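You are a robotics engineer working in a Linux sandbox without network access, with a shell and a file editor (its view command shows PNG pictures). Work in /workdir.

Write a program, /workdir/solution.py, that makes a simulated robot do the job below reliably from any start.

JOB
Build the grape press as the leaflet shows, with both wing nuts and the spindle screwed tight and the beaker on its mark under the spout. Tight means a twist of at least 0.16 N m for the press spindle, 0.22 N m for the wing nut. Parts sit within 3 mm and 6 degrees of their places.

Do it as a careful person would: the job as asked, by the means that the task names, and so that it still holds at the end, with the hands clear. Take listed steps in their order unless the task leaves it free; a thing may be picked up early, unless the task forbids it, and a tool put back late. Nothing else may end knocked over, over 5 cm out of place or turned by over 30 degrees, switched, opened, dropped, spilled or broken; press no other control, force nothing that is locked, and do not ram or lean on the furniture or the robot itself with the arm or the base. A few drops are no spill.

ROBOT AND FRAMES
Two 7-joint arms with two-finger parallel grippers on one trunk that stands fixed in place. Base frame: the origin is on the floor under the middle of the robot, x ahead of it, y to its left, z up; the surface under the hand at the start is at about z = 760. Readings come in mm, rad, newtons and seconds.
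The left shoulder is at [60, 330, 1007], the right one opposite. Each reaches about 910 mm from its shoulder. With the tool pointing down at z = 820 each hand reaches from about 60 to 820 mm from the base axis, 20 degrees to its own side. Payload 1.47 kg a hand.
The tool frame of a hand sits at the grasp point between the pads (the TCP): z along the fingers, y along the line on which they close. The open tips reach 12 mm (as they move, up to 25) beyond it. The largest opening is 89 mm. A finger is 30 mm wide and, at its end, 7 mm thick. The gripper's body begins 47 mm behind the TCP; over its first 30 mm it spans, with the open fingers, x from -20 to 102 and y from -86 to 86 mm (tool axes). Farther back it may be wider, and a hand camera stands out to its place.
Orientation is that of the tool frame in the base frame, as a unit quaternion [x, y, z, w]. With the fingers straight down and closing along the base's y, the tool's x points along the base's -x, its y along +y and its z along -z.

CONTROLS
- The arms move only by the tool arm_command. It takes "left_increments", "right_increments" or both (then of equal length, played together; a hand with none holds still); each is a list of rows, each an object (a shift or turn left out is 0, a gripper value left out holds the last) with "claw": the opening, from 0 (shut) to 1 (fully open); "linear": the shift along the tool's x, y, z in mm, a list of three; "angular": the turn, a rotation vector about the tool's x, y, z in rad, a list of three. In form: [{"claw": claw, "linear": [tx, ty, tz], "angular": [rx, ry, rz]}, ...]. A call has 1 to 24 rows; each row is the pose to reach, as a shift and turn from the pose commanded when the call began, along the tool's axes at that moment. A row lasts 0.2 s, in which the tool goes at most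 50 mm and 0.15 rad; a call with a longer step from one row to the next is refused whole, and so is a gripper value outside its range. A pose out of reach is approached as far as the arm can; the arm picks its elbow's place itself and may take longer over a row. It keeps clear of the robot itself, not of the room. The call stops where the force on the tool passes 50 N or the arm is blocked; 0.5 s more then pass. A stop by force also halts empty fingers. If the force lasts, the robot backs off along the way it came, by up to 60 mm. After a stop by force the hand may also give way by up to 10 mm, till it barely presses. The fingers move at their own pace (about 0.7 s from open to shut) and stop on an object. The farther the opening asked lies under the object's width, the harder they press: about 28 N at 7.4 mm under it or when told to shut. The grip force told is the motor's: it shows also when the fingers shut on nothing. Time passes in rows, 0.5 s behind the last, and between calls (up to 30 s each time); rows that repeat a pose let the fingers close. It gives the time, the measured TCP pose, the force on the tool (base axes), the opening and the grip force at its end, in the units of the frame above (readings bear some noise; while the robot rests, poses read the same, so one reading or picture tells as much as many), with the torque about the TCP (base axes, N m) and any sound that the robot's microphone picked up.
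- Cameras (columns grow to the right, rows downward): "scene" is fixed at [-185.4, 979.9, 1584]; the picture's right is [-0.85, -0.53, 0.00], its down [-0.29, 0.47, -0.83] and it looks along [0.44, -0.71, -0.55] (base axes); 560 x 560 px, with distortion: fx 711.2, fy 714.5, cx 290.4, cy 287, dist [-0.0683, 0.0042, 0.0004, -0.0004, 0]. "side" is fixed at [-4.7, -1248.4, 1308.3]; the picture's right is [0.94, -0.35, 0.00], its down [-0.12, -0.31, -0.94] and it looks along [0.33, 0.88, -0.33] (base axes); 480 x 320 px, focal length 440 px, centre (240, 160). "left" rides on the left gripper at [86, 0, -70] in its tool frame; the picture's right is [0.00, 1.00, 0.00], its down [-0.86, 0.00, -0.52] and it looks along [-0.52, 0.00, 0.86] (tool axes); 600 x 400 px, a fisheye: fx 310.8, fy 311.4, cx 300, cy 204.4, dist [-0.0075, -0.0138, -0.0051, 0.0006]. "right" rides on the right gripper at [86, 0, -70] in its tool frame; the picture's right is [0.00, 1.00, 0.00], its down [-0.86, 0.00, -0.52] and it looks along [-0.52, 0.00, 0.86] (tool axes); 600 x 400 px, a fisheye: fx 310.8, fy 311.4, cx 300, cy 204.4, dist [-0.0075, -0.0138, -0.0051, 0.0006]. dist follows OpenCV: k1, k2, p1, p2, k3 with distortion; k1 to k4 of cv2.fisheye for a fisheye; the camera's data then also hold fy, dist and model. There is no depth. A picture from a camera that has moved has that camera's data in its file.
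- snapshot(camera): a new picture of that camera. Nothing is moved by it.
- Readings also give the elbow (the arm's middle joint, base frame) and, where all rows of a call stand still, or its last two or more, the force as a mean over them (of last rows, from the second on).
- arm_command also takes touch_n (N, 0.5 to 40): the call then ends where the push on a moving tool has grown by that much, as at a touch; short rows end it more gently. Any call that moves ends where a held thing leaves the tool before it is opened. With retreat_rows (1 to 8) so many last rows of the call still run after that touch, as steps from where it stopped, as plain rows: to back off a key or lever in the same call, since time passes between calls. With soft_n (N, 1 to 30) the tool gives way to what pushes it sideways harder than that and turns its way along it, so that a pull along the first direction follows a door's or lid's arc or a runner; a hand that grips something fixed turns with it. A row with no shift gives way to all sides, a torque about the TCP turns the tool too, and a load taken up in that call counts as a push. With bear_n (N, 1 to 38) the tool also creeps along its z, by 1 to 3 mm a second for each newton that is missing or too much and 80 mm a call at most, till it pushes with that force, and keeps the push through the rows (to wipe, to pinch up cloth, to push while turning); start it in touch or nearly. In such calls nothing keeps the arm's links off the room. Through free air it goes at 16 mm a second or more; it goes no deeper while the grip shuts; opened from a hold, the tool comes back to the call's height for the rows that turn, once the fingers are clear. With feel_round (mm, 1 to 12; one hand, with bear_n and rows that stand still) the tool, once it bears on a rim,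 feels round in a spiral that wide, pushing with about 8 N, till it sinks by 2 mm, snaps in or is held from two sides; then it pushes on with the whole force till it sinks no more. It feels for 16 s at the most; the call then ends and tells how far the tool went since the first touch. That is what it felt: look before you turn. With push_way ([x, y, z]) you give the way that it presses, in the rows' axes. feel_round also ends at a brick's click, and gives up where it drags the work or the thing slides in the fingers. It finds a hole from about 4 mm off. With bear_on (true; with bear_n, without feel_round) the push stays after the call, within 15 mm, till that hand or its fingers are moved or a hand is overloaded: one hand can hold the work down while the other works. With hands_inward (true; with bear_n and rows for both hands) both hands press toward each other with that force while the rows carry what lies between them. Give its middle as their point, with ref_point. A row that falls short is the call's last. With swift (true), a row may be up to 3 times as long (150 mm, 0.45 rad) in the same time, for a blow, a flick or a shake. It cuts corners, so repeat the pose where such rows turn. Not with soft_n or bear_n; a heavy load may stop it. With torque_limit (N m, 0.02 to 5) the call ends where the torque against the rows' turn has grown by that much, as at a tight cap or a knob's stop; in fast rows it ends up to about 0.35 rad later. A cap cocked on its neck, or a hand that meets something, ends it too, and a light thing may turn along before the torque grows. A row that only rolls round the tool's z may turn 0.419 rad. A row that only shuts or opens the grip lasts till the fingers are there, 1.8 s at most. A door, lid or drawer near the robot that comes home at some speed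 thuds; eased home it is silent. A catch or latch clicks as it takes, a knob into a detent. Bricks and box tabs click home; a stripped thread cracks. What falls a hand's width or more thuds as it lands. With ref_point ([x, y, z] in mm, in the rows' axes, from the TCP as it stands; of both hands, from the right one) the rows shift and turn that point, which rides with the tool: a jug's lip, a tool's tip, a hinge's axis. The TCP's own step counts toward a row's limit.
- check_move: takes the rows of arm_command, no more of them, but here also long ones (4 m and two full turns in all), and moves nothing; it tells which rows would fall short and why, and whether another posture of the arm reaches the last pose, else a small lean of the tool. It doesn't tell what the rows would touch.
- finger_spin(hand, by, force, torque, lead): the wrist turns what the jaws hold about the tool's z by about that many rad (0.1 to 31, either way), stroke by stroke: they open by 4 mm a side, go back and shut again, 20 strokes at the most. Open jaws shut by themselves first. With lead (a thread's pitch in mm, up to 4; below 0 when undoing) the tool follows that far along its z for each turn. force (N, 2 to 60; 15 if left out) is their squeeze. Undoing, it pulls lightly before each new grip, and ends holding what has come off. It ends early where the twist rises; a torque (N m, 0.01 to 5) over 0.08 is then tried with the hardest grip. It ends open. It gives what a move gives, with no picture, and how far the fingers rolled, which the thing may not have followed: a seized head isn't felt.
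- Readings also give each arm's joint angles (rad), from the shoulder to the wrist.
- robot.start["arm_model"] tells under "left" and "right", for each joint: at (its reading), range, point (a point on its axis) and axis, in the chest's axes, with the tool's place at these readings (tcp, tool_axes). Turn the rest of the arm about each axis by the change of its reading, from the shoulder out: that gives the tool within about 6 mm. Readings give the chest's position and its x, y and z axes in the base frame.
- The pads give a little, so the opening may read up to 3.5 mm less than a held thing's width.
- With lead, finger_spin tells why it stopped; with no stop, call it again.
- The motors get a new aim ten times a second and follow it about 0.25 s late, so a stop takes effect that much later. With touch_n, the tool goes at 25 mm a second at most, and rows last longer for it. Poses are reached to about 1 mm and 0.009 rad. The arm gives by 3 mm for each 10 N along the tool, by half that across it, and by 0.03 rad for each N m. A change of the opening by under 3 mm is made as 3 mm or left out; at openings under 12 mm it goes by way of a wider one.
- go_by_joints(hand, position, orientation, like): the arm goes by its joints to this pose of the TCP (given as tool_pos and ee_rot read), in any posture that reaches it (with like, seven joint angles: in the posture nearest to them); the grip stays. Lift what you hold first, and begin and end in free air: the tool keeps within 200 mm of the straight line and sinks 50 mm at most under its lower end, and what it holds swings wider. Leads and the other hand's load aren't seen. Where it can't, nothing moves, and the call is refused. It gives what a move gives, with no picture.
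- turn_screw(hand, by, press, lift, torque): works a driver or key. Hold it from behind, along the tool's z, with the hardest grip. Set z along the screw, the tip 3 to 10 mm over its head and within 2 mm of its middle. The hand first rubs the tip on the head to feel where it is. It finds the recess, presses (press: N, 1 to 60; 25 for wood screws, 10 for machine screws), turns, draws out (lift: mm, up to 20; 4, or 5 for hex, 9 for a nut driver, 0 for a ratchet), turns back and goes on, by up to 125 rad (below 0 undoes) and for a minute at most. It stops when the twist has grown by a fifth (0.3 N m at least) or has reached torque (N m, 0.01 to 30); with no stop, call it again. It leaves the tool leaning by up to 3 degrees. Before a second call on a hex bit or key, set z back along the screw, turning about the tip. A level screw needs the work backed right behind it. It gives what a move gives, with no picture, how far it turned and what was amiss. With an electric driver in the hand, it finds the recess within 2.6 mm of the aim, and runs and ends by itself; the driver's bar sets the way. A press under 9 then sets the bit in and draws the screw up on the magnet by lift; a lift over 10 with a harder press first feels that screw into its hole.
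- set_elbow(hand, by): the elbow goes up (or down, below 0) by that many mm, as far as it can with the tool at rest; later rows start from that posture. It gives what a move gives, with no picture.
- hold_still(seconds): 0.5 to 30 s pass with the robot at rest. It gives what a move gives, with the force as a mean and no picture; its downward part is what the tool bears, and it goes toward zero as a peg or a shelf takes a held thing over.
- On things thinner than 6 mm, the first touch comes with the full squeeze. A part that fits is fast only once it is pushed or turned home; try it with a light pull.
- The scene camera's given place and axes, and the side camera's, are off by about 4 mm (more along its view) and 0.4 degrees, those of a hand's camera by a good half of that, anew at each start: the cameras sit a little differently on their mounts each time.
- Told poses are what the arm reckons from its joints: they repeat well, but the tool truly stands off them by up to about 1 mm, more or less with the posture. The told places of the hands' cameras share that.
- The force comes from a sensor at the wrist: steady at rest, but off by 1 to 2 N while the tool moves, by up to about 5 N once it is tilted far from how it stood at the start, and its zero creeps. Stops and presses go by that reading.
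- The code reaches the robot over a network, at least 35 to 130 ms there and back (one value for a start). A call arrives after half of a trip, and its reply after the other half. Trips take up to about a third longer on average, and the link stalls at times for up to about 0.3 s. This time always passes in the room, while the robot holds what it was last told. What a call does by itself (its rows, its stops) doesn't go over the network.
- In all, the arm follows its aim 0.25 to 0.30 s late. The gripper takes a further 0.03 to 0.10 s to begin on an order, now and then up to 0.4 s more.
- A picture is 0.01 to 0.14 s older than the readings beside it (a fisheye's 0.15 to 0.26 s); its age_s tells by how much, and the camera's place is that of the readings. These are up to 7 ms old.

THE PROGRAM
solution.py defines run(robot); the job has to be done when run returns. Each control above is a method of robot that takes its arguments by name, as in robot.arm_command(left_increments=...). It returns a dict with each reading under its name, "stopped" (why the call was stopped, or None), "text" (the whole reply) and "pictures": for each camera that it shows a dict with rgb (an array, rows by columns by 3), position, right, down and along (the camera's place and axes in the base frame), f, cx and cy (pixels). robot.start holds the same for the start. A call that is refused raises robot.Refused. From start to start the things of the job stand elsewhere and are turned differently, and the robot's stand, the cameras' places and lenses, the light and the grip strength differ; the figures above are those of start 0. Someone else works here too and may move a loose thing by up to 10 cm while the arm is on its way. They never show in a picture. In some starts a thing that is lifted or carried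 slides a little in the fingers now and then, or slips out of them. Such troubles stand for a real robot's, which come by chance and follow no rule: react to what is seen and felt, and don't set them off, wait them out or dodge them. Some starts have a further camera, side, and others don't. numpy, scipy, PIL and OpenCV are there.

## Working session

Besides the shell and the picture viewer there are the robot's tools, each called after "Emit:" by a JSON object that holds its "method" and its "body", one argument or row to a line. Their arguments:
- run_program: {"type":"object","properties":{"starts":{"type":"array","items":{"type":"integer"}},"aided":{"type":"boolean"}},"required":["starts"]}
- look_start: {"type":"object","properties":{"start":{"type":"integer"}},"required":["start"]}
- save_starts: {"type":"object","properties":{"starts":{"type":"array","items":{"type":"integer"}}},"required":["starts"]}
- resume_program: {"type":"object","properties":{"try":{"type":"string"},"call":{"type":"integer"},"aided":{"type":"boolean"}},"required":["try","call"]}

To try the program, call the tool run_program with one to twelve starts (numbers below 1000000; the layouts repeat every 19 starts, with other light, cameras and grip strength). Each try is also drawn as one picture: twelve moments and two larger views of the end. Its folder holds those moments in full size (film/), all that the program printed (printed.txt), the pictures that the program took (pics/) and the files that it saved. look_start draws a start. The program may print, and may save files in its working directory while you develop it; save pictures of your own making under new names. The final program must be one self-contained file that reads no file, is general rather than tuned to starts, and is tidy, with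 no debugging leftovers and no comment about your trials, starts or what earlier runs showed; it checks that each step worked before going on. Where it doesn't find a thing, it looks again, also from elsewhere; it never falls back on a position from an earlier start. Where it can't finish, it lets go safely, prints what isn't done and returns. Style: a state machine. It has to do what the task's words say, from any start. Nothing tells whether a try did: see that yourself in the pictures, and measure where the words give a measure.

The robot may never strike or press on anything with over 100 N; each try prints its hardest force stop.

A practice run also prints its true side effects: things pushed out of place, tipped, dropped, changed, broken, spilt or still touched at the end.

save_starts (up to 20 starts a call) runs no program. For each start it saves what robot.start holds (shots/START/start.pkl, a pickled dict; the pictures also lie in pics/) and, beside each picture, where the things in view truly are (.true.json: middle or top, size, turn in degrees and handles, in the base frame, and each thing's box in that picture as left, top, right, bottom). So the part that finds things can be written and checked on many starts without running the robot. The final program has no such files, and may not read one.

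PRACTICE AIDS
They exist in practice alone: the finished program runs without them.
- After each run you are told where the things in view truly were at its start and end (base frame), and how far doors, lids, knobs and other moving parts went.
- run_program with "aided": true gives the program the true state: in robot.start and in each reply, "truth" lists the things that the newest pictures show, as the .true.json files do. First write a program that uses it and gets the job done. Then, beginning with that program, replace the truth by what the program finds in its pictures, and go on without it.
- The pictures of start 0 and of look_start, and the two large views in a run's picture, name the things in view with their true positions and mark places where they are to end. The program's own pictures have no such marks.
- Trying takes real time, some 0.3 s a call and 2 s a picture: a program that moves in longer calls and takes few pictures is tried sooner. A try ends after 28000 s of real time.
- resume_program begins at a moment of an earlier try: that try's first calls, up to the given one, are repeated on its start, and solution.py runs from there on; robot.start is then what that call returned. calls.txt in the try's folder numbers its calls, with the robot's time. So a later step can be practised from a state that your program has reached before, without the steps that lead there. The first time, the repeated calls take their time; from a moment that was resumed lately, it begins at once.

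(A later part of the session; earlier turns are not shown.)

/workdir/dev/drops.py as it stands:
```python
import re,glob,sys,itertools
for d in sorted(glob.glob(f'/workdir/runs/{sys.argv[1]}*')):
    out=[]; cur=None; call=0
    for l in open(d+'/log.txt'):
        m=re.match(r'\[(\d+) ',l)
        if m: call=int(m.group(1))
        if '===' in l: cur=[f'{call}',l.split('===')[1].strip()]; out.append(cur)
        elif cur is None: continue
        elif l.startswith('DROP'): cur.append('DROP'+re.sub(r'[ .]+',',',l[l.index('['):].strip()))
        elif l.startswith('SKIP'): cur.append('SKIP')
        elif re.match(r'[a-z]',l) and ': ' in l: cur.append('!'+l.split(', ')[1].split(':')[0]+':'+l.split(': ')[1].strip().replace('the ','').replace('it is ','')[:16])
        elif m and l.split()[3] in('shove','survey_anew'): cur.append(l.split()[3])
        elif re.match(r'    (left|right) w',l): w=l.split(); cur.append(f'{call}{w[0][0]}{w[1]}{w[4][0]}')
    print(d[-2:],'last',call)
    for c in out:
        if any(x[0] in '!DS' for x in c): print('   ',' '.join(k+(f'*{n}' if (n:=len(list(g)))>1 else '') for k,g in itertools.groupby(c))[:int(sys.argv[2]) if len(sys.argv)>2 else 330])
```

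Emit:
{"method": "run_program", "body": {
  "starts": [107,108,109,110,111,112,113,114,115,116,117,118],
  "aided": true
}}

```text
start 107: the program ran to its end; ended at 1771 s after 985 calls; force stops 0; side effects: none; picture: runs/028_start107/film.png
truly, at the start (base frame, mm): grape press base middle [480.0, -205.0, 862.0], turned -92.0 degrees; oak stave middle [378.0, 174.0, 808.0], turned -90.0 degrees; oak stave middle [378.0, 122.0, 808.0], turned -90.0 degrees; oak stave middle [378.0, 70.0, 808.0], turned -90.0 degrees; oak stave middle [378.0, 18.0, 808.0], turned -90.0 degrees; oak stave middle [378.0, -34.0, 808.0], turned -90.0 degrees; oak stave middle [433.0, 174.0, 808.0], turned -90.0 degrees; oak stave middle [433.0, 122.0, 808.0], turned -90.0 degrees; oak stave middle [433.0, 70.0, 808.0], turned -90.0 degrees; oak stave middle [433.0, 18.0, 808.0], turned -90.0 degrees; oak stave middle [433.0, -34.0, 808.0], turned -90.0 degrees; pressing plunger middle [593.0, 112.0, 808.0], turned -15.0 degrees; press yoke middle [493.0, 70.0, 779.0], turned -90.0 degrees; lower hoop middle [425.0, -472.0, 778.0], turned -90.0 degrees; top ring middle [581.0, -472.0, 779.0], turned -90.0 degrees; juice beaker middle [533.0, -659.0, 784.0], turned -6.0 degrees
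truly, at the end (base frame, mm): grape press base middle [480.0, -204.0, 862.0], turned -92.0 degrees; oak stave middle [464.0, -237.0, 856.0], turned 124.0 degrees; oak stave middle [491.0, -258.0, 856.0], turned 160.0 degrees; oak stave middle [526.0, -259.0, 856.0], turned 16.0 degrees; oak stave middle [529.0, -152.0, 856.0], turned -20.0 degrees; oak stave middle [556.0, -173.0, 856.0], turned -56.0 degrees; oak stave middle [466.0, -171.0, 856.0], turned -128.0 degrees; oak stave middle [495.0, -152.0, 856.0], turned 16.0 degrees; oak stave middle [554.0, -239.0, 856.0], turned 52.0 degrees; oak stave middle [454.0, -204.0, 856.0], turned -92.0 degrees; oak stave middle [566.0, -207.0, 856.0], turned -92.0 degrees; pressing plunger middle [511.0, -205.0, 872.0], turned 43.0 degrees; press yoke middle [511.0, -206.0, 941.0], turned -92.0 degrees; lower hoop middle [510.0, -206.0, 842.0], turned -2.0 degrees; top ring middle [511.0, -207.0, 887.0], turned 177.0 degrees; juice beaker middle [393.0, -201.0, 790.0], turned 54.0 degrees
982:The grape press is built. | 985:TRUE staves(10) 1.0; beaker 0.9,0.6,0.0; hoop -0.0,-0.9,0.0 -90d; plunger 0.9,0.1,0.0; ring 1.0,-1.9,-0.5 89d; yoke 1.0,-0.9,0.0 | 985:END calls 985 t1771 real 1649 cpu 248 left 0

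start 108: the program ran to its end; ended at 5981 s after 3393 calls; force stops 0; side effects: none; picture: runs/028_start108/film.png
truly, at the start (base frame, mm): grape press base middle [423.0, -120.0, 862.0], turned -90.0 degrees; oak stave middle [278.0, 274.0, 808.0], turned -90.0 degrees; oak stave middle [278.0, 222.0, 808.0], turned -90.0 degrees; oak stave middle [278.0, 170.0, 808.0], turned -90.0 degrees; oak stave middle [278.0, 118.0, 808.0], turned -90.0 degrees; oak stave middle [278.0, 66.0, 808.0], turned -90.0 degrees; oak stave middle [333.0, 274.0, 808.0], turned -90.0 degrees; oak stave middle [333.0, 222.0, 808.0], turned -90.0 degrees; oak stave middle [333.0, 170.0, 808.0], turned -90.0 degrees; oak stave middle [333.0, 118.0, 808.0], turned -90.0 degrees; oak stave middle [333.0, 66.0, 808.0], turned -90.0 degrees; pressing plunger middle [493.0, 240.0, 808.0], turned -90.0 degrees; press yoke middle [393.0, 170.0, 779.0], turned -90.0 degrees; lower hoop middle [325.0, -372.0, 778.0], turned -90.0 degrees; top ring middle [481.0, -372.0, 779.0], turned -90.0 degrees; juice beaker middle [488.0, -511.0, 790.0], turned -90.0 degrees
truly, at the end (base frame, mm): grape press base middle [423.0, -120.0, 862.0], turned -90.0 degrees; oak stave middle [397.0, -120.0, 856.0], turned 90.0 degrees; oak stave middle [408.0, -87.0, 856.0], turned -126.0 degrees; oak stave middle [436.0, -67.0, 856.0], turned 18.0 degrees; oak stave middle [471.0, -67.0, 856.0], turned -18.0 degrees; oak stave middle [498.0, -88.0, 856.0], turned -55.0 degrees; oak stave middle [408.0, -153.0, 856.0], turned 126.0 degrees; oak stave middle [436.0, -174.0, 856.0], turned 162.0 degrees; oak stave middle [470.0, -174.0, 856.0], turned 18.0 degrees; oak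 stave middle [498.0, -153.0, 856.0], turned 54.0 degrees; oak stave middle [509.0, -121.0, 856.0], turned -90.0 degrees; pressing plunger middle [454.0, -120.0, 872.0], turned 174.0 degrees; press yoke middle [344.0, -368.0, 785.0], turned 60.0 degrees; lower hoop middle [453.0, -121.0, 842.0], turned 0.0 degrees; top ring middle [454.0, -121.0, 888.0], turned 179.0 degrees; juice beaker middle [488.0, -511.0, 790.0], turned -90.0 degrees
3390:Not done: | 3393:TRUE staves(10) 0.8; beaker 153.8,-390.6,0.0; hoop -0.1,-0.7,0.0 -90d; plunger 0.9,0.3,0.0; ring 0.9,-0.7,0.5 89d; yoke -108.5,-247.9,-156.0 | 3393:END calls 3393 t5980 real 5149 cpu 1190 left 5

start 109: the program ran to its end; ended at 1360 s after 779 calls; force stops 0; side effects: none; picture: runs/028_start109/film.png
truly, at the start (base frame, mm): grape press base middle [416.0, -80.0, 862.0], turned -87.0 degrees; oak stave middle [278.0, 324.0, 808.0], turned -90.0 degrees; oak stave middle [278.0, 272.0, 808.0], turned -90.0 degrees; oak stave middle [278.0, 220.0, 808.0], turned -90.0 degrees; oak stave middle [278.0, 168.0, 808.0], turned -90.0 degrees; oak stave middle [278.0, 116.0, 808.0], turned -90.0 degrees; oak stave middle [333.0, 324.0, 808.0], turned -90.0 degrees; oak stave middle [333.0, 272.0, 808.0], turned -90.0 degrees; oak stave middle [333.0, 220.0, 808.0], turned -90.0 degrees; oak stave middle [333.0, 168.0, 808.0], turned -90.0 degrees; oak stave middle [333.0, 116.0, 808.0], turned -90.0 degrees; pressing plunger middle [491.0, 323.0, 808.0], turned -143.0 degrees; press yoke middle [393.0, 220.0, 779.0], turned -90.0 degrees; lower hoop middle [325.0, -322.0, 778.0], turned -90.0 degrees; top ring middle [481.0, -322.0, 779.0], turned -90.0 degrees; juice beaker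 middle [430.0, -510.0, 784.0], turned -171.0 degrees
truly, at the end (base frame, mm): grape press base middle [416.0, -80.0, 862.0], turned -87.0 degrees; oak stave middle [391.0, -81.0, 856.0], turned 93.0 degrees; oak stave middle [400.0, -48.0, 856.0], turned -123.0 degrees; oak stave middle [427.0, -26.0, 856.0], turned -159.0 degrees; oak stave middle [461.0, -24.0, 856.0], turned 165.0 degrees; oak stave middle [490.0, -43.0, 856.0], turned -51.0 degrees; oak stave middle [403.0, -114.0, 856.0], turned 129.0 degrees; oak stave middle [432.0, -132.0, 856.0], turned 165.0 degrees; oak stave middle [467.0, -131.0, 856.0], turned 21.0 degrees; oak stave middle [493.0, -110.0, 856.0], turned 57.0 degrees; oak stave middle [502.0, -76.0, 856.0], turned -87.0 degrees; pressing plunger middle [447.0, -79.0, 872.0], turned -134.0 degrees; press yoke middle [447.0, -80.0, 941.0], turned -88.0 degrees; lower hoop middle [446.0, -79.0, 842.0], turned -177.0 degrees; top ring middle [447.0, -80.0, 887.0], turned -178.0 degrees; juice beaker middle [329.0, -84.0, 790.0], turned -99.0 degrees
776:The grape press is built. | 779:TRUE staves(10) 0.9; beaker 0.5,0.3,0.0; hoop -0.4,-0.5,0.0 -90d; plunger 0.6,-0.5,0.0; ring 0.5,-1.5,-0.5 89d; yoke 0.5,-1.5,0.0 | 779:END calls 779 t1360 real 1245 cpu 63 left 0

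start 110: the program ran to its end; ended at 1287 s after 760 calls; force stops 0; side effects: none; picture: runs/028_start110/film.png
truly, at the start (base frame, mm): grape press base middle [523.0, -123.0, 862.0], turned -82.0 degrees; oak stave middle [378.0, 274.0, 808.0], turned -90.0 degrees; oak stave middle [378.0, 222.0, 808.0], turned -90.0 degrees; oak stave middle [378.0, 170.0, 808.0], turned -90.0 degrees; oak stave middle [378.0, 118.0, 808.0], turned -90.0 degrees; oak stave middle [378.0, 66.0, 808.0], turned -90.0 degrees; oak stave middle [433.0, 274.0, 808.0], turned -90.0 degrees; oak stave middle [433.0, 222.0, 808.0], turned -90.0 degrees; oak stave middle [433.0, 170.0, 808.0], turned -90.0 degrees; oak stave middle [433.0, 118.0, 808.0], turned -90.0 degrees; oak stave middle [433.0, 66.0, 808.0], turned -90.0 degrees; pressing plunger middle [597.0, 271.0, 808.0], turned -94.0 degrees; press yoke middle [493.0, 170.0, 779.0], turned -90.0 degrees; lower hoop middle [425.0, -372.0, 778.0], turned -90.0 degrees; top ring middle [581.0, -372.0, 779.0], turned -90.0 degrees; juice beaker middle [539.0, -563.0, 783.0], turned 99.0 degrees
truly, at the end (base frame, mm): grape press base middle [523.0, -124.0, 862.0], turned -82.0 degrees; oak stave middle [497.0, -128.0, 856.0], turned 98.0 degrees; oak stave middle [504.0, -93.0, 856.0], turned -118.0 degrees; oak stave middle [528.0, -69.0, 856.0], turned 26.0 degrees; oak stave middle [562.0, -65.0, 856.0], turned -10.0 degrees; oak stave middle [593.0, -81.0, 856.0], turned -46.0 degrees; oak stave middle [512.0, -158.0, 856.0], turned 134.0 degrees; oak stave middle [542.0, -175.0, 856.0], turned 169.0 degrees; oak stave middle [576.0, -170.0, 856.0], turned 26.0 degrees; oak stave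 middle [601.0, -146.0, 856.0], turned 61.0 degrees; oak stave middle [608.0, -112.0, 856.0], turned -83.0 degrees; pressing plunger middle [552.0, -121.0, 872.0], turned -93.0 degrees; press yoke middle [553.0, -121.0, 941.0], turned -82.0 degrees; lower hoop middle [553.0, -120.0, 842.0], turned 8.0 degrees; top ring middle [553.0, -121.0, 887.0], turned 7.0 degrees; juice beaker middle [437.0, -136.0, 790.0], turned 162.0 degrees
757:The grape press is built. | 760:TRUE staves(10) 0.9; beaker 1.4,-0.9,0.0; hoop 0.5,-0.2,0.0 -90d; plunger -0.6,-1.1,0.0; ring 0.4,-1.2,-0.5 89d; yoke 0.4,-1.2,0.0 | 760:END calls 760 t1287 real 1214 cpu 59 left 0

start 111: the program ran to its end; ended at 1365 s after 748 calls; force stops 0; side effects: none; picture: runs/028_start111/film.png
truly, at the start (base frame, mm): grape press base middle [418.0, -24.0, 862.0], turned -87.0 degrees; oak stave middle [274.0, 366.0, 808.0], turned -88.0 degrees; oak stave middle [276.0, 314.0, 808.0], turned -88.0 degrees; oak stave middle [278.0, 262.0, 808.0], turned -88.0 degrees; oak stave middle [280.0, 210.0, 808.0], turned -88.0 degrees; oak stave middle [282.0, 158.0, 808.0], turned -88.0 degrees; oak stave middle [329.0, 368.0, 808.0], turned -88.0 degrees; oak stave middle [331.0, 316.0, 808.0], turned -88.0 degrees; oak stave middle [333.0, 264.0, 808.0], turned -88.0 degrees; oak stave middle [335.0, 212.0, 808.0], turned -88.0 degrees; oak stave middle [337.0, 160.0, 808.0], turned -88.0 degrees; pressing plunger middle [495.0, 370.0, 808.0], turned 89.0 degrees; press yoke middle [393.0, 267.0, 779.0], turned -88.0 degrees; lower hoop middle [325.0, -272.0, 778.0], turned -90.0 degrees; top ring middle [481.0, -272.0, 779.0], turned -90.0 degrees; juice beaker middle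 [497.0, -469.0, 778.0], turned -42.0 degrees
truly, at the end (base frame, mm): grape press base middle [418.0, -24.0, 862.0], turned -87.0 degrees; oak stave middle [392.0, -26.0, 856.0], turned 93.0 degrees; oak stave middle [401.0, 8.0, 856.0], turned -123.0 degrees; oak stave middle [428.0, 30.0, 856.0], turned -159.0 degrees; oak stave middle [462.0, 32.0, 856.0], turned -14.0 degrees; oak stave middle [492.0, 13.0, 856.0], turned -51.0 degrees; oak stave middle [404.0, -57.0, 856.0], turned 130.0 degrees; oak stave middle [433.0, -76.0, 856.0], turned 165.0 degrees; oak stave middle [468.0, -74.0, 856.0], turned 21.0 degrees; oak stave middle [495.0, -52.0, 856.0], turned 57.0 degrees; oak stave middle [504.0, -18.0, 856.0], turned -87.0 degrees; pressing plunger middle [448.0, -22.0, 872.0], turned 86.0 degrees; press yoke middle [448.0, -22.0, 941.0], turned -87.0 degrees; lower hoop middle [448.0, -22.0, 842.0], turned 3.0 degrees; top ring middle [449.0, -23.0, 887.0], turned -178.0 degrees; juice beaker middle [331.0, -29.0, 790.0], turned -82.0 degrees
745:The grape press is built. | 748:TRUE staves(10) 1.0; beaker 0.9,-0.4,0.0; hoop 0.1,0.1,0.0 -90d; plunger 0.1,0.1,0.0; ring 1.0,-0.9,-0.5 89d; yoke 0.1,0.1,0.0 | 748:END calls 748 t1364 real 1255 cpu 67 left 0

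start 112: the program ran to its end; ended at 1372 s after 778 calls; force stops 0; side effects: none; picture: runs/028_start112/film.png
truly, at the start (base frame, mm): grape press base middle [562.0, -112.0, 862.0], turned -90.0 degrees; oak stave middle [428.0, 274.0, 808.0], turned -90.0 degrees; oak stave middle [428.0, 222.0, 808.0], turned -90.0 degrees; oak stave middle [428.0, 170.0, 808.0], turned -90.0 degrees; oak stave middle [428.0, 118.0, 808.0], turned -90.0 degrees; oak stave middle [428.0, 66.0, 808.0], turned -90.0 degrees; oak stave middle [483.0, 274.0, 808.0], turned -90.0 degrees; oak stave middle [483.0, 222.0, 808.0], turned -90.0 degrees; oak stave middle [483.0, 170.0, 808.0], turned -90.0 degrees; oak stave middle [483.0, 118.0, 808.0], turned -90.0 degrees; oak stave middle [483.0, 66.0, 808.0], turned -90.0 degrees; pressing plunger middle [643.0, 240.0, 808.0], turned -90.0 degrees; press yoke middle [543.0, 170.0, 779.0], turned -90.0 degrees; lower hoop middle [459.0, -352.0, 778.0], turned 75.0 degrees; top ring middle [631.0, -372.0, 779.0], turned -90.0 degrees; juice beaker middle [621.0, -525.0, 790.0], turned 58.0 degrees
truly, at the end (base frame, mm): grape press base middle [563.0, -112.0, 862.0], turned -90.0 degrees; oak stave middle [537.0, -112.0, 856.0], turned -89.0 degrees; oak stave middle [548.0, -79.0, 856.0], turned -126.0 degrees; oak stave middle [575.0, -59.0, 856.0], turned 18.0 degrees; oak stave middle [609.0, -59.0, 856.0], turned -18.0 degrees; oak stave middle [638.0, -79.0, 856.0], turned -54.0 degrees; oak stave middle [547.0, -144.0, 856.0], turned 126.0 degrees; oak stave middle [575.0, -165.0, 856.0], turned 162.0 degrees; oak stave middle [610.0, -165.0, 856.0], turned 18.0 degrees; oak stave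 middle [638.0, -145.0, 856.0], turned 54.0 degrees; oak stave middle [649.0, -112.0, 856.0], turned -90.0 degrees; pressing plunger middle [593.0, -112.0, 872.0], turned -35.0 degrees; press yoke middle [593.0, -111.0, 941.0], turned -90.0 degrees; lower hoop middle [593.0, -111.0, 842.0], turned 0.0 degrees; top ring middle [593.0, -113.0, 887.0], turned 179.0 degrees; juice beaker middle [476.0, -111.0, 790.0], turned 70.0 degrees
775:The grape press is built. | 778:TRUE staves(10) 1.3; beaker 1.3,0.5,0.0; hoop 0.3,1.0,0.0 -90d; plunger 0.3,-0.0,0.0; ring 0.3,-1.0,-0.5 89d; yoke 0.3,1.0,0.0 | 778:END calls 778 t1372 real 1285 cpu 96 left 0

start 113: the program ran to its end; ended at 1370 s after 793 calls; force stops 0; side effects: none; picture: runs/028_start113/film.png
truly, at the start (base frame, mm): grape press base middle [460.0, -238.0, 862.0], turned -91.0 degrees; oak stave middle [325.0, 173.0, 808.0], turned -90.0 degrees; oak stave middle [325.0, 121.0, 808.0], turned -90.0 degrees; oak stave middle [324.0, 69.0, 808.0], turned -90.0 degrees; oak stave middle [324.0, 17.0, 808.0], turned -90.0 degrees; oak stave middle [324.0, -35.0, 808.0], turned -90.0 degrees; oak stave middle [380.0, 173.0, 808.0], turned -90.0 degrees; oak stave middle [380.0, 121.0, 808.0], turned -90.0 degrees; oak stave middle [379.0, 69.0, 808.0], turned -90.0 degrees; oak stave middle [379.0, 17.0, 808.0], turned -90.0 degrees; oak stave middle [379.0, -35.0, 808.0], turned -90.0 degrees; pressing plunger middle [540.0, 138.0, 808.0], turned -90.0 degrees; press yoke middle [439.0, 68.0, 779.0], turned -90.0 degrees; lower hoop middle [375.0, -472.0, 778.0], turned -90.0 degrees; top ring middle [531.0, -472.0, 779.0], turned -90.0 degrees; juice beaker middle [497.0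, -663.0, 783.0], turned -14.0 degrees
truly, at the end (base frame, mm): grape press base middle [461.0, -238.0, 862.0], turned -91.0 degrees; oak stave middle [435.0, -238.0, 856.0], turned 89.0 degrees; oak stave middle [447.0, -205.0, 856.0], turned -127.0 degrees; oak stave middle [475.0, -186.0, 856.0], turned 17.0 degrees; oak stave middle [509.0, -186.0, 856.0], turned -19.0 degrees; oak stave middle [537.0, -207.0, 856.0], turned -55.0 degrees; oak stave middle [445.0, -271.0, 856.0], turned 125.0 degrees; oak stave middle [472.0, -291.0, 856.0], turned 161.0 degrees; oak stave middle [507.0, -293.0, 856.0], turned 17.0 degrees; oak stave middle [535.0, -273.0, 856.0], turned 53.0 degrees; oak stave middle [547.0, -240.0, 856.0], turned -91.0 degrees; pressing plunger middle [491.0, -239.0, 872.0], turned -35.0 degrees; press yoke middle [490.0, -239.0, 941.0], turned -91.0 degrees; lower hoop middle [491.0, -239.0, 842.0], turned 179.0 degrees; top ring middle [492.0, -240.0, 887.0], turned 177.0 degrees; juice beaker middle [373.0, -236.0, 790.0], turned 41.0 degrees
790:The grape press is built. | 793:TRUE staves(10) 0.9; beaker 0.0,-0.2,0.0; hoop 0.1,-0.1,0.0 -90d; plunger 0.1,-0.1,0.0; ring 1.1,-1.0,-0.5 88d; yoke -0.9,-0.1,0.0 | 793:END calls 793 t1370 real 1382 cpu 95 left 0

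start 114: the program ran to its end; ended at 1477 s after 851 calls; force stops 0; side effects: none; picture: runs/028_start114/film.png
truly, at the start (base frame, mm): grape press base middle [384.0, -22.0, 862.0], turned -97.0 degrees; oak stave middle [278.0, 374.0, 808.0], turned -90.0 degrees; oak stave middle [278.0, 322.0, 808.0], turned -90.0 degrees; oak stave middle [278.0, 270.0, 808.0], turned -90.0 degrees; oak stave middle [278.0, 218.0, 808.0], turned -90.0 degrees; oak stave middle [278.0, 166.0, 808.0], turned -90.0 degrees; oak stave middle [333.0, 374.0, 808.0], turned -90.0 degrees; oak stave middle [333.0, 322.0, 808.0], turned -90.0 degrees; oak stave middle [333.0, 270.0, 808.0], turned -90.0 degrees; oak stave middle [333.0, 218.0, 808.0], turned -90.0 degrees; oak stave middle [333.0, 166.0, 808.0], turned -90.0 degrees; pressing plunger middle [493.0, 340.0, 808.0], turned -90.0 degrees; press yoke middle [393.0, 270.0, 779.0], turned -90.0 degrees; lower hoop middle [325.0, -272.0, 778.0], turned -90.0 degrees; top ring middle [481.0, -272.0, 779.0], turned -90.0 degrees; juice beaker middle [488.0, -411.0, 790.0], turned -90.0 degrees
truly, at the end (base frame, mm): grape press base middle [385.0, -22.0, 862.0], turned -97.0 degrees; oak stave middle [359.0, -18.0, 856.0], turned -98.0 degrees; oak stave middle [373.0, 13.0, 856.0], turned -134.0 degrees; oak stave middle [404.0, 30.0, 856.0], turned 10.0 degrees; oak stave middle [438.0, 25.0, 856.0], turned -25.0 degrees; oak stave middle [464.0, 1.0, 856.0], turned -61.0 degrees; oak stave middle [365.0, -52.0, 856.0], turned 118.0 degrees; oak stave middle [391.0, -76.0, 856.0], turned 155.0 degrees; oak stave middle [425.0, -80.0, 856.0], turned 11.0 degrees; oak stave middle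 [454.0, -64.0, 856.0], turned 47.0 degrees; oak stave middle [470.0, -32.0, 856.0], turned -97.0 degrees; pressing plunger middle [414.0, -26.0, 872.0], turned -88.0 degrees; press yoke middle [415.0, -25.0, 941.0], turned -97.0 degrees; lower hoop middle [414.0, -26.0, 842.0], turned 173.0 degrees; top ring middle [414.0, -24.0, 887.0], turned 172.0 degrees; juice beaker middle [298.0, -10.0, 790.0], turned -122.0 degrees
848:The grape press is built. | 851:TRUE staves(10) 1.1; beaker 0.5,0.2,0.0; hoop -0.4,-0.5,0.0 -90d; plunger -0.4,-0.5,0.0; ring -0.6,1.4,-0.5 89d; yoke 0.5,0.6,0.0 | 851:END calls 851 t1477 real 1480 cpu 154 left 0

start 115: the program ran to its end; ended at 1463 s after 820 calls; force stops 0; side effects: none; picture: runs/028_start115/film.png
truly, at the start (base frame, mm): grape press base middle [466.0, -128.0, 862.0], turned -87.0 degrees; oak stave middle [330.0, 260.0, 808.0], turned -89.0 degrees; oak stave middle [331.0, 208.0, 808.0], turned -89.0 degrees; oak stave middle [332.0, 156.0, 808.0], turned -89.0 degrees; oak stave middle [333.0, 104.0, 808.0], turned -89.0 degrees; oak stave middle [334.0, 52.0, 808.0], turned -89.0 degrees; oak stave middle [385.0, 261.0, 808.0], turned -89.0 degrees; oak stave middle [386.0, 209.0, 808.0], turned -89.0 degrees; oak stave middle [387.0, 157.0, 808.0], turned -89.0 degrees; oak stave middle [388.0, 105.0, 808.0], turned -89.0 degrees; oak stave middle [389.0, 53.0, 808.0], turned -89.0 degrees; pressing plunger middle [567.0, 266.0, 808.0], turned 101.0 degrees; press yoke middle [447.0, 158.0, 779.0], turned -89.0 degrees; lower hoop middle [375.0, -372.0, 778.0], turned -90.0 degrees; top ring middle [531.0, -372.0, 779.0], turned -90.0 degrees; juice beaker middle [516.0,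 -524.0, 790.0], turned 158.0 degrees
truly, at the end (base frame, mm): grape press base middle [468.0, -128.0, 862.0], turned -87.0 degrees; oak stave middle [442.0, -129.0, 856.0], turned 93.0 degrees; oak stave middle [451.0, -95.0, 856.0], turned -123.0 degrees; oak stave middle [478.0, -74.0, 856.0], turned 20.0 degrees; oak stave middle [513.0, -72.0, 856.0], turned -15.0 degrees; oak stave middle [541.0, -91.0, 856.0], turned -51.0 degrees; oak stave middle [454.0, -162.0, 856.0], turned 129.0 degrees; oak stave middle [483.0, -180.0, 856.0], turned 165.0 degrees; oak stave middle [517.0, -178.0, 856.0], turned 21.0 degrees; oak stave middle [545.0, -157.0, 856.0], turned 57.0 degrees; oak stave middle [554.0, -123.0, 856.0], turned -88.0 degrees; pressing plunger middle [497.0, -127.0, 872.0], turned -15.0 degrees; press yoke middle [498.0, -127.0, 941.0], turned -87.0 degrees; lower hoop middle [498.0, -126.0, 842.0], turned -177.0 degrees; top ring middle [498.0, -128.0, 887.0], turned -178.0 degrees; juice beaker middle [380.0, -132.0, 790.0], turned 71.0 degrees
817:The grape press is built. | 820:TRUE staves(10) 1.0; beaker 0.0,-0.3,0.0; hoop 0.2,0.3,0.0 -90d; plunger -0.9,-0.7,0.0; ring 0.1,-1.7,-0.5 89d; yoke 0.1,-0.7,0.0 | 820:END calls 820 t1462 real 1382 cpu 74 left 0

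start 116: the program ran to its end; ended at 1350 s after 779 calls; force stops 0; side effects: none; picture: runs/028_start116/film.png
truly, at the start (base frame, mm): grape press base middle [416.0, -73.0, 862.0], turned -94.0 degrees; oak stave middle [278.0, 324.0, 808.0], turned -90.0 degrees; oak stave middle [278.0, 272.0, 808.0], turned -90.0 degrees; oak stave middle [278.0, 220.0, 808.0], turned -90.0 degrees; oak stave middle [278.0, 168.0, 808.0], turned -90.0 degrees; oak stave middle [278.0, 116.0, 808.0], turned -90.0 degrees; oak stave middle [333.0, 324.0, 808.0], turned -90.0 degrees; oak stave middle [333.0, 272.0, 808.0], turned -90.0 degrees; oak stave middle [333.0, 220.0, 808.0], turned -90.0 degrees; oak stave middle [333.0, 168.0, 808.0], turned -90.0 degrees; oak stave middle [333.0, 116.0, 808.0], turned -90.0 degrees; pressing plunger middle [489.0, 304.0, 808.0], turned 8.0 degrees; press yoke middle [393.0, 220.0, 779.0], turned -90.0 degrees; lower hoop middle [288.0, -306.0, 778.0], turned 162.0 degrees; top ring middle [481.0, -322.0, 779.0], turned -90.0 degrees; juice beaker middle [481.0, -504.0, 786.0], turned -122.0 degrees
truly, at the end (base frame, mm): grape press base middle [416.0, -73.0, 862.0], turned -94.0 degrees; oak stave middle [390.0, -71.0, 856.0], turned 86.0 degrees; oak stave middle [403.0, -39.0, 856.0], turned -130.0 degrees; oak stave middle [432.0, -21.0, 856.0], turned -166.0 degrees; oak stave middle [467.0, -23.0, 856.0], turned -22.0 degrees; oak stave middle [494.0, -45.0, 856.0], turned -58.0 degrees; oak stave middle [399.0, -104.0, 856.0], turned 122.0 degrees; oak stave middle [426.0, -127.0, 856.0], turned 158.0 degrees; oak stave middle [460.0, -129.0, 856.0], turned 14.0 degrees; oak stave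 middle [489.0, -111.0, 856.0], turned 50.0 degrees; oak stave middle [502.0, -79.0, 856.0], turned -94.0 degrees; pressing plunger middle [446.0, -74.0, 872.0], turned 7.0 degrees; press yoke middle [446.0, -75.0, 941.0], turned -94.0 degrees; lower hoop middle [448.0, -74.0, 842.0], turned -4.0 degrees; top ring middle [447.0, -73.0, 887.0], turned 177.0 degrees; juice beaker middle [328.0, -67.0, 790.0], turned -16.0 degrees
776:The grape press is built. | 779:TRUE staves(10) 0.9; beaker -0.4,-0.1,0.0; hoop 1.8,1.1,0.0 -90d; plunger -0.2,0.9,0.0; ring 0.8,2.0,-0.5 -89d; yoke -0.1,-0.1,0.0 | 779:END calls 779 t1350 real 1268 cpu 70 left 0

start 117: the program ran to its end; ended at 1298 s after 768 calls; force stops 0; side effects: none; picture: runs/028_start117/film.png
truly, at the start (base frame, mm): grape press base middle [400.0, -132.0, 862.0], turned -91.0 degrees; oak stave middle [286.0, 276.0, 808.0], turned -92.0 degrees; oak stave middle [284.0, 224.0, 808.0], turned -92.0 degrees; oak stave middle [282.0, 172.0, 808.0], turned -92.0 degrees; oak stave middle [280.0, 120.0, 808.0], turned -92.0 degrees; oak stave middle [278.0, 68.0, 808.0], turned -92.0 degrees; oak stave middle [341.0, 273.0, 808.0], turned -92.0 degrees; oak stave middle [339.0, 221.0, 808.0], turned -92.0 degrees; oak stave middle [337.0, 169.0, 808.0], turned -92.0 degrees; oak stave middle [335.0, 118.0, 808.0], turned -92.0 degrees; oak stave middle [333.0, 66.0, 808.0], turned -92.0 degrees; pressing plunger middle [497.0, 248.0, 808.0], turned 169.0 degrees; press yoke middle [397.0, 167.0, 779.0], turned -92.0 degrees; lower hoop middle [287.0, -363.0, 778.0], turned 10.0 degrees; top ring middle [481.0, -377.0, 779.0], turned -91.0 degrees; juice beaker middle [477.0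, -559.0, 785.0], turned 13.0 degrees
truly, at the end (base frame, mm): grape press base middle [401.0, -132.0, 862.0], turned -91.0 degrees; oak stave middle [375.0, -131.0, 856.0], turned 89.0 degrees; oak stave middle [386.0, -98.0, 856.0], turned -127.0 degrees; oak stave middle [414.0, -79.0, 856.0], turned -163.0 degrees; oak stave middle [448.0, -79.0, 856.0], turned -19.0 degrees; oak stave middle [477.0, -99.0, 856.0], turned -55.0 degrees; oak stave middle [385.0, -164.0, 856.0], turned 125.0 degrees; oak stave middle [413.0, -185.0, 856.0], turned 161.0 degrees; oak stave middle [447.0, -185.0, 856.0], turned 17.0 degrees; oak stave middle [475.0, -165.0, 856.0], turned 53.0 degrees; oak stave middle [487.0, -132.0, 856.0], turned -91.0 degrees; pressing plunger middle [431.0, -133.0, 872.0], turned 172.0 degrees; press yoke middle [431.0, -132.0, 941.0], turned -91.0 degrees; lower hoop middle [431.0, -131.0, 842.0], turned 179.0 degrees; top ring middle [431.0, -133.0, 887.0], turned 178.0 degrees; juice beaker middle [314.0, -130.0, 790.0], turned 106.0 degrees
765:The grape press is built. | 768:TRUE staves(10) 1.3; beaker 1.2,-0.5,0.0; hoop 0.2,1.0,0.0 -90d; plunger 0.2,-1.0,0.0; ring 0.2,-1.0,-0.5 89d; yoke 0.2,0.0,0.0 | 768:END calls 768 t1298 real 1217 cpu 67 left 0

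start 118: the program ran to its end; ended at 1310 s after 786 calls; force stops 0; side effects: none; picture: runs/028_start118/film.png
truly, at the start (base frame, mm): grape press base middle [473.0, -170.0, 862.0], turned -90.0 degrees; oak stave middle [325.0, 219.0, 808.0], turned -90.0 degrees; oak stave middle [326.0, 167.0, 808.0], turned -90.0 degrees; oak stave middle [326.0, 115.0, 808.0], turned -90.0 degrees; oak stave middle [326.0, 63.0, 808.0], turned -90.0 degrees; oak stave middle [327.0, 11.0, 808.0], turned -90.0 degrees; oak stave middle [380.0, 219.0, 808.0], turned -90.0 degrees; oak stave middle [381.0, 167.0, 808.0], turned -90.0 degrees; oak stave middle [381.0, 115.0, 808.0], turned -90.0 degrees; oak stave middle [381.0, 63.0, 808.0], turned -90.0 degrees; oak stave middle [382.0, 11.0, 808.0], turned -90.0 degrees; pressing plunger middle [548.0, 149.0, 808.0], turned -25.0 degrees; press yoke middle [441.0, 116.0, 779.0], turned -90.0 degrees; lower hoop middle [323.0, -421.0, 778.0], turned -91.0 degrees; top ring middle [535.0, -394.0, 779.0], turned -166.0 degrees; juice beaker middle [539.0, -608.0, 784.0], turned -173.0 degrees
truly, at the end (base frame, mm): grape press base middle [473.0, -171.0, 862.0], turned -90.0 degrees; oak stave middle [447.0, -170.0, 856.0], turned 90.0 degrees; oak stave middle [458.0, -138.0, 856.0], turned -127.0 degrees; oak stave middle [486.0, -118.0, 856.0], turned 18.0 degrees; oak stave middle [521.0, -118.0, 856.0], turned -19.0 degrees; oak stave middle [548.0, -138.0, 856.0], turned -54.0 degrees; oak stave middle [458.0, -204.0, 856.0], turned 126.0 degrees; oak stave middle [486.0, -224.0, 856.0], turned 161.0 degrees; oak stave middle [520.0, -225.0, 856.0], turned 17.0 degrees; oak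 stave middle [547.0, -205.0, 856.0], turned 53.0 degrees; oak stave middle [559.0, -171.0, 856.0], turned -91.0 degrees; pressing plunger middle [504.0, -171.0, 872.0], turned 33.0 degrees; press yoke middle [503.0, -172.0, 941.0], turned -91.0 degrees; lower hoop middle [504.0, -171.0, 842.0], turned 180.0 degrees; top ring middle [504.0, -172.0, 887.0], turned 179.0 degrees; juice beaker middle [385.0, -169.0, 790.0], turned -106.0 degrees
783:The grape press is built. | 786:TRUE staves(10) 1.3; beaker -0.0,1.2,0.0; hoop 1.0,0.2,0.0 -90d; plunger 1.0,0.2,0.0; ring 1.0,-0.8,-0.5 89d; yoke 0.0,-0.9,0.0 | 786:END calls 786 t1310 real 1219 cpu 66 left 0
```

```bash
cd /workdir; python3 dev/drops.py 028 700
```

```text
07 last 978
    120 2 stave 120rw9f !transport:right arm was st 153rw28P 185rw9f
08 last 3385
    327 11 top ring 327rw7f !grasp:it has left fing 351rw7f
    373 12 plunger 373lw24f !transport:left arm was sto 408rw24f
    432 13 yoke 432rw30f !transport:right arm was st 465lw25P 498lw66P !seat:it does not go i 545rw61P shove !shove:left arm was sto shove !shove:left arm was sto 633rw19P 661lw56P 708rw58P 746rw56P 796lw57P 843rw60P 880rw56P 931rw59P 969rw58P !plan:no grip fits in 1034lw59P 1083rw58P 1121rw59P 1171lw58P 1217rw58P 1255rw58P 1305rw58P 1343rw57P 1380lw60P !approach:there is no free 1403lw56P 1448rw57P 1486rw57P 1536lw57P 1582rw58P 1620rw58P 1670rw58P 1708rw57P 1745lw63P 1791rw58P 1829rw58P 1878lw58P 1924rw58P 1962rw58P 1999lw60P 2045rw58P 2083rw57P 2133lw58P 2178rw58P 2215rw59P 2252lw57P !grasp:caught on someth 2290lw58P 2334rw58P 2372rw57P 2421rw60P 2458rw58P 2495lw57P 2542rw59P 2580rw56P 2631rw5
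09 last 773
    490 15 wing nut 490rw22P !grasp:it has left fing 515rw22P 555rw40f
10 last 754
11 last 742
12 last 772
    289 10 lower hoop 289rw7f !align:it has shifted i 322rw7f
13 last 786
14 last 845
    382 14 wing nut 382rw22P !grasp:fingers did not  414rw22P !align:it has left fing 450lw40f
    717 16 spindle 717lw52f !approach:not where it was 743lw52f
15 last 814
16 last 772
    287 10 lower hoop 287lw7P !approach:left arm was sto 308rw7f
17 last 761
    642 16 spindle 642rw52f !approach:not where it was 657rw52f
18 last 780
```

View /workdir/runs/028_start108/film.png

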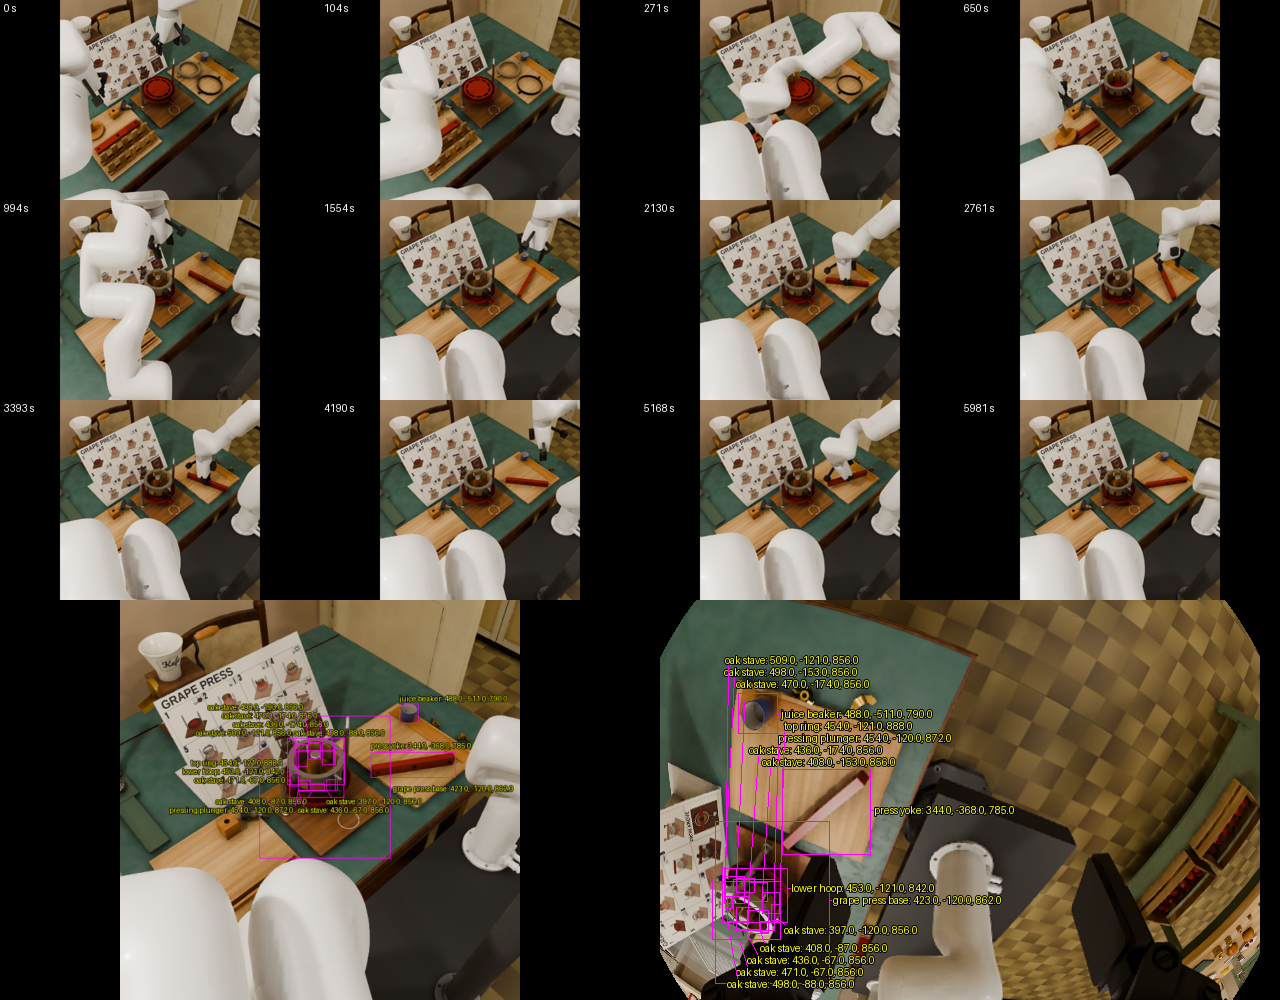

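```bash
cd /workdir; cat dev/lg.sh; bash dev/lg.sh 028_start108 325 720 | cut -c1-220
```

```text
#!/bin/bash
# lg.sh RUN from to : printed lines between call numbers, compacted
awk -v a=${2:-0} -v b=${3:-99999} '/^\[[0-9]+ /{n=substr($1,2)+0} n>=a&&n<=b' /workdir/runs/$1/log.txt | sed -E 's/ +/ /g; s/\[ /[/g; s/ \]/]/g; s/press press base/P/; s/array//g; s/ t[0-9]+ r[0-9]+\]/]/; s/-0\. /0 /g; s/ 0\. / 0 /g' | cut -c1-260 | awk '/^\[/{printf "\n%s",$0;next}{printf " |%s",$0}'; echo

[327] seated 
[327] next_step === 11 top ring
[327] plan  | right w7 c0.53/0.21 0>0 final [481. -373. 780.]
[327] approach  | rec top ring v[56] m0.95 e308 d[-0.4 0.6 -0.7 0 0 -0.]
[332] grasp  | feel free [0.3 -0.5 1.2] F[-0.5 0.4 2.2] | feel touch [0.3 -0.5 4.3] F[-0.6 0.4 1.3] | shut 8.1 F[-0.1 0.3 0.5] | ! 338 ['stopped in row 2 (right hand): the held thing left the tool; the commanded pose is 
[338] recover 
[340] find  | rec top ring v[57, 58, 59] m0.92 e1323 d[-0.2 -1.9 -1.1 0.3 0.1 -0.3]
[351] plan  | right w7 c0.63/0.21 0>0 final [481. -374. 780.]
[351] approach  | rec top ring v[60] m0.82 e224 d[0.2 0 -0.7 0 0 0.]
[355] grasp  | feel free [0.5 0.3 1.2] F[-0.8 0.7 2.1] | feel touch [0.3 0.2 4.2] F[-0.9 0 0.7] | shut 8.1 F[-1.1 0.2 0.8]
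[361] transport 
[364] align  | hand top ring v61 m0.50 d[-0.5 -0.7 -0.3 -1.1 1.1 -0.6] | P v[61] m0.63 e562 d[0 -0.3 0.1 0 0 0.]
[366] seat  | feel free [0.2 0.5 1.7] F[0. -0.5 1.8]
[369] release 
[371] check  | P v[62] m0.65 e431 d[0.2 0.2 0 0 0 0.] | rec top ring v[62] m0.86 e247 d[-0.2 -1.2 -0.4 0.4 -2.1 -0.9] | off [0.3 -1.1 -0.3 0.1 -2.7 -0.9]
[373] seated 
[373] next_step === 12 plunger
[373] plan  | left w24 c0.17/0.07 1>0 final [493. 239. 815.]
[373] approach  | rec plunger v[63] m0.69 e148 d[-1.1 0.1 0 0 0. 0.]
[381] grasp  | feel free [-0.2 -0.6 0.4] F[0.4 -0.5 0.1] | shut 25.9 F[0.2 -0.7 0.3]
[386] transport  | ! 387 ['stopped in row 7 (left hand): the held thing left the tool; the commanded pose is now the measured one'] |plunger, transport: the left arm was stopped on its way
[387] recover 
[389] find  | closely plunger v[64, 65, 66] 6.4s (0.68, 420, ([431. , 213.2, 826.9]), ([0.31, 0 , 0.95])) | rec plunger v[67, 68, 69] m0.68 e450 d[0.4 -0.2 0.8 0.4 0.4 0.4]
[408] plan  | right w24 c0.12/0.07 4>15 final [432. 213. 828.]
[408] approach  | rec plunger v[70] m0.79 e167 d[-0.2 -0.2 0 0 0 0.]
[415] grasp  | feel free [0.4 0.2 -0.8] F[-0.3 0.4 0.] | shut 25.9 F[-0.3 0.6 0.]
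[420] transport 
[422] align  | hand plunger v71 m0.70 d[1.3 0.6 0.6 -0.4 1. -0.1] | P v[71] m0.66 e564 d[0.2 0.2 0 0.1 0 -0.1]
[424] seat  | feel touch [0.4 1.2 3.1] F[-0.7 0 0.9]
[428] release 
[430] check  | P v[72] m0.61 e623 d[-0.7 0.8 -0.1 0 0 0.1] | rec plunger v[72] m0.88 e207 d[-0.5 -0.6 -0.2 -0.9 0.2 -0.4] | off [0.2 0 0.5 -0.5 0.1 0.]
[432] seated 
[432] next_step === 13 yoke
[432] plan  | right w30 c0.29/0.23 0>0 final [393. 170. 779.]
[432] approach  | rec yoke v[73] m0.81 e189 d[0.3 0.8 -0.4 0 0 0.]
[437] grasp  | feel free [-0.4 -0.2 -0.2] F[-0.7 0.1 0.2] | shut 30.0 F[0. -0.1 0.6]
[442] transport  | ! 443 ['stopped in row 6 (right hand): the held thing left the tool; the commanded pose is now the measured one'] |yoke, transport: the right arm was stopped on its way
[443] recover 
[445] find  | rec yoke v[74, 75, 76] m0.13 e-529 d[-2. 4.7 -3. -2.2 -1.8 -0.] | closely yoke v[74, 75, 76] 16.1s (0.82, 831, ([380.2, 109.8, 784.1]), ([-1. , -0.03, -0.])) | rec yoke v[77, 78, 79] m0.85 e859 d[-0.2 0.3 0
[465] plan  | left w25 c9.49/0.03 15>15 PERCH [380. 110. 786.]
[465] approach  | rec yoke v[80] m0.72 e108 d[-0.3 0.4 -0.4 0 0 0.]
[472] grasp  | feel free [0.4 0.3 -0.4] F[-0.2 -0.5 0.3] | shut 18.1 F[-1.5 -0.4 1.2]
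[477] transport 
[478] align  | hand yoke v81 m0.70 d[-0.1 0 0.7 0.5 0.1 1.9]
[480] seat  | feel free [0.5 0.2 0.8] F[-0.4 -0.8 -1.8]
[484] release 
[486] find  | rec yoke v[82, 83, 84] m0.82 e772 d[0.5 0.9 -0.6 0.3 -0.7 0.]
[498] plan  | left w66 c3.71/0.06 15>15 PERCH [344. -370. 785.]
[498] approach  | rec yoke v[85] m0.81 e174 d[-0.2 0.1 -0.6 0 0 0.]
[505] grasp  | feel free [0.5 0 0.2] F[0. -0.6 0.3] | shut 18.1 F[-0.5 -0.4 1.9]
[510] transport 
[514] align  | hand yoke v86 m0.21 d[2.9 -0.1 -4.7 -0.4 15.9 0.5]
[516] seat  | feel touch [0.3 -0.8 23.9] F[0.1 -0.5 -2.2] |yoke, seat: it does not go in
[520] recover  | feel touch [-2.4 -0.9 21.9] F[0. -0.1 -2.6]
[524] find  | rec yoke v[87, 88, 89] m0.06 e-818 d[-2.7 1.7 -1.4 2.6 -1.6 -1.7] | closely yoke v[87, 88, 89] 15.6s (0.85, 765, ([343.1, -370.2, 782.7]), ([-0.87, -0.49, -0.01])) | rec yoke v[90, 91, 92] m0.86 e834 d[-0.3
[545] plan  | right w61 c3.82/0.06 15>15 PERCH [343. -370. 785.]
[545] approach  | rec yoke v[93] m0.81 e170 d[-0.4 0.7 -0.4 0 0 -0.]
[549] grasp  | feel free [0.8 0 -0.1] F[-0.1 0.7 -0.4] | shut 18.1 F[0.2 -0.3 0.2]
[554] transport 
[555] align  | hand yoke v94 m0.03 d[-0.1 0 -0.2 0 -0.1 -0.2]
[557] seat  | feel free [0.5 -0.7 1.6] F[0. -0.5 0.8]
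[561] release 
[563] find  | rec yoke v[95, 96, 97] m0.18 e-436 d[-0.6 1.9 0.2 6.2 -0.4 -0.1] | closely yoke v[95, 96, 97] 14.0s (0.83, 787, ([345.1, -371.4, 782.8]), ([-0.17, 0.99, -0.01])) | rec yoke v[98, 99, 100] m0.82 e755 d[-0.2 
[583] plan 
[583] shove  | refused 586 go_by_joints it found no way there; nothing moved | refused 588 go_by_joints it found no way there; nothing moved | refused 590 go_by_joints it found no way there; nothing moved | ! 591 ['left 
[592] recover 
[592] find_press_again  | P v[101, 102, 103] m0.55 e1864 d[-0.6 0 0 0.1 0.1 -0.1] | P v[101, 102, 103] m0.55 e1867 d[-1.2 1.4 0 0.1 0.1 0.]
[602] find  | rec yoke v[104, 105, 106] m0.83 e786 d[0.2 -0.1 0.8 0.2 0.2 -0.]
[613] plan 
[613] shove  | refused 616 go_by_joints it found no way there; nothing moved | refused 618 go_by_joints it found no way there; nothing moved | refused 620 go_by_joints it found no way there; nothing moved | ! 621 ['left 
[622] recover 
[622] find  | rec yoke v[107, 108, 109] m0.84 e813 d[0.3 0 -3. -1.7 -0.3 0.1]
[633] plan  | right w19 c12.91/0.10 30>30 PERCH [345. -371. 783.]
[633] approach  | rec yoke v[110] m0.90 e133 d[-1.9 -0.5 0.4 0 0 -0.]
[637] grasp  | feel free [-0.2 0.5 0.] F[-0.6 0.1 0.8] | shut 18.1 F[0.1 0.6 0.7]
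[642] transport 
[643] align  | hand yoke v111 m0.80 d[-0.5 0.2 -0.9 0 0.2 -0.]
[645] seat  | feel free [-0.3 -0.2 1.3] F[-1.2 -1. 0.]
[649] release 
[651] find  | rec yoke v[112, 113, 114] m0.88 e883 d[0.6 1.9 -1.3 0.9 2. 0.1]
[661] plan  | left w56 c4.29/0.03 15>15 PERCH [343. -369. 785.]
[661] approach  | rec yoke v[115] m0.65 e129 d[-0.3 -0.6 -0.8 0 0 -0.]
[669] grasp  | feel free [0. 0.6 -0.5] F[-0.3 -0.4 1.] | shut 18.1 F[-0.3 0.3 0.8]
[674] transport 
[678] align  | hand yoke v116 m0.02 d[-0.1 0 -0.2 0 -0.7 -0.]
[680] seat  | feel free [-0.3 -0.5 1.4] F[0.1 -0.3 -1.]
[684] release 
[686] find  | rec yoke v[117, 118, 119] m0.18 e-355 d[0.3 -0.3 -2. -0.5 -0.1 -0.6] | closely yoke v[117, 118, 119] 14.1s (0.89, 869, ([341.2, -370.3, 782.8]), ([-0.65, -0.76, 0.01])) | rec yoke v[120, 121, 122] m0.84 e74
[708] plan  | right w58 c3.97/0.06 15>15 PERCH [341. -370. 785.]
[708] approach  | rec yoke v[123] m0.77 e181 d[-0.7 0.7 -0.3 0 0 0.]
[712] grasp  | feel free [0 -0.1 0.3] F[-0.6 0.6 0.4] | shut 18.1 F[0.2 1.1 0.6]
[717] transport 
[718] align  | hand yoke v124 m0.05 d[0 0 0 0 -0.3 -0.]
[720] seat  | feel touch [-0.4 0 1.7] F[-0.9 0.3 -1.8]
```

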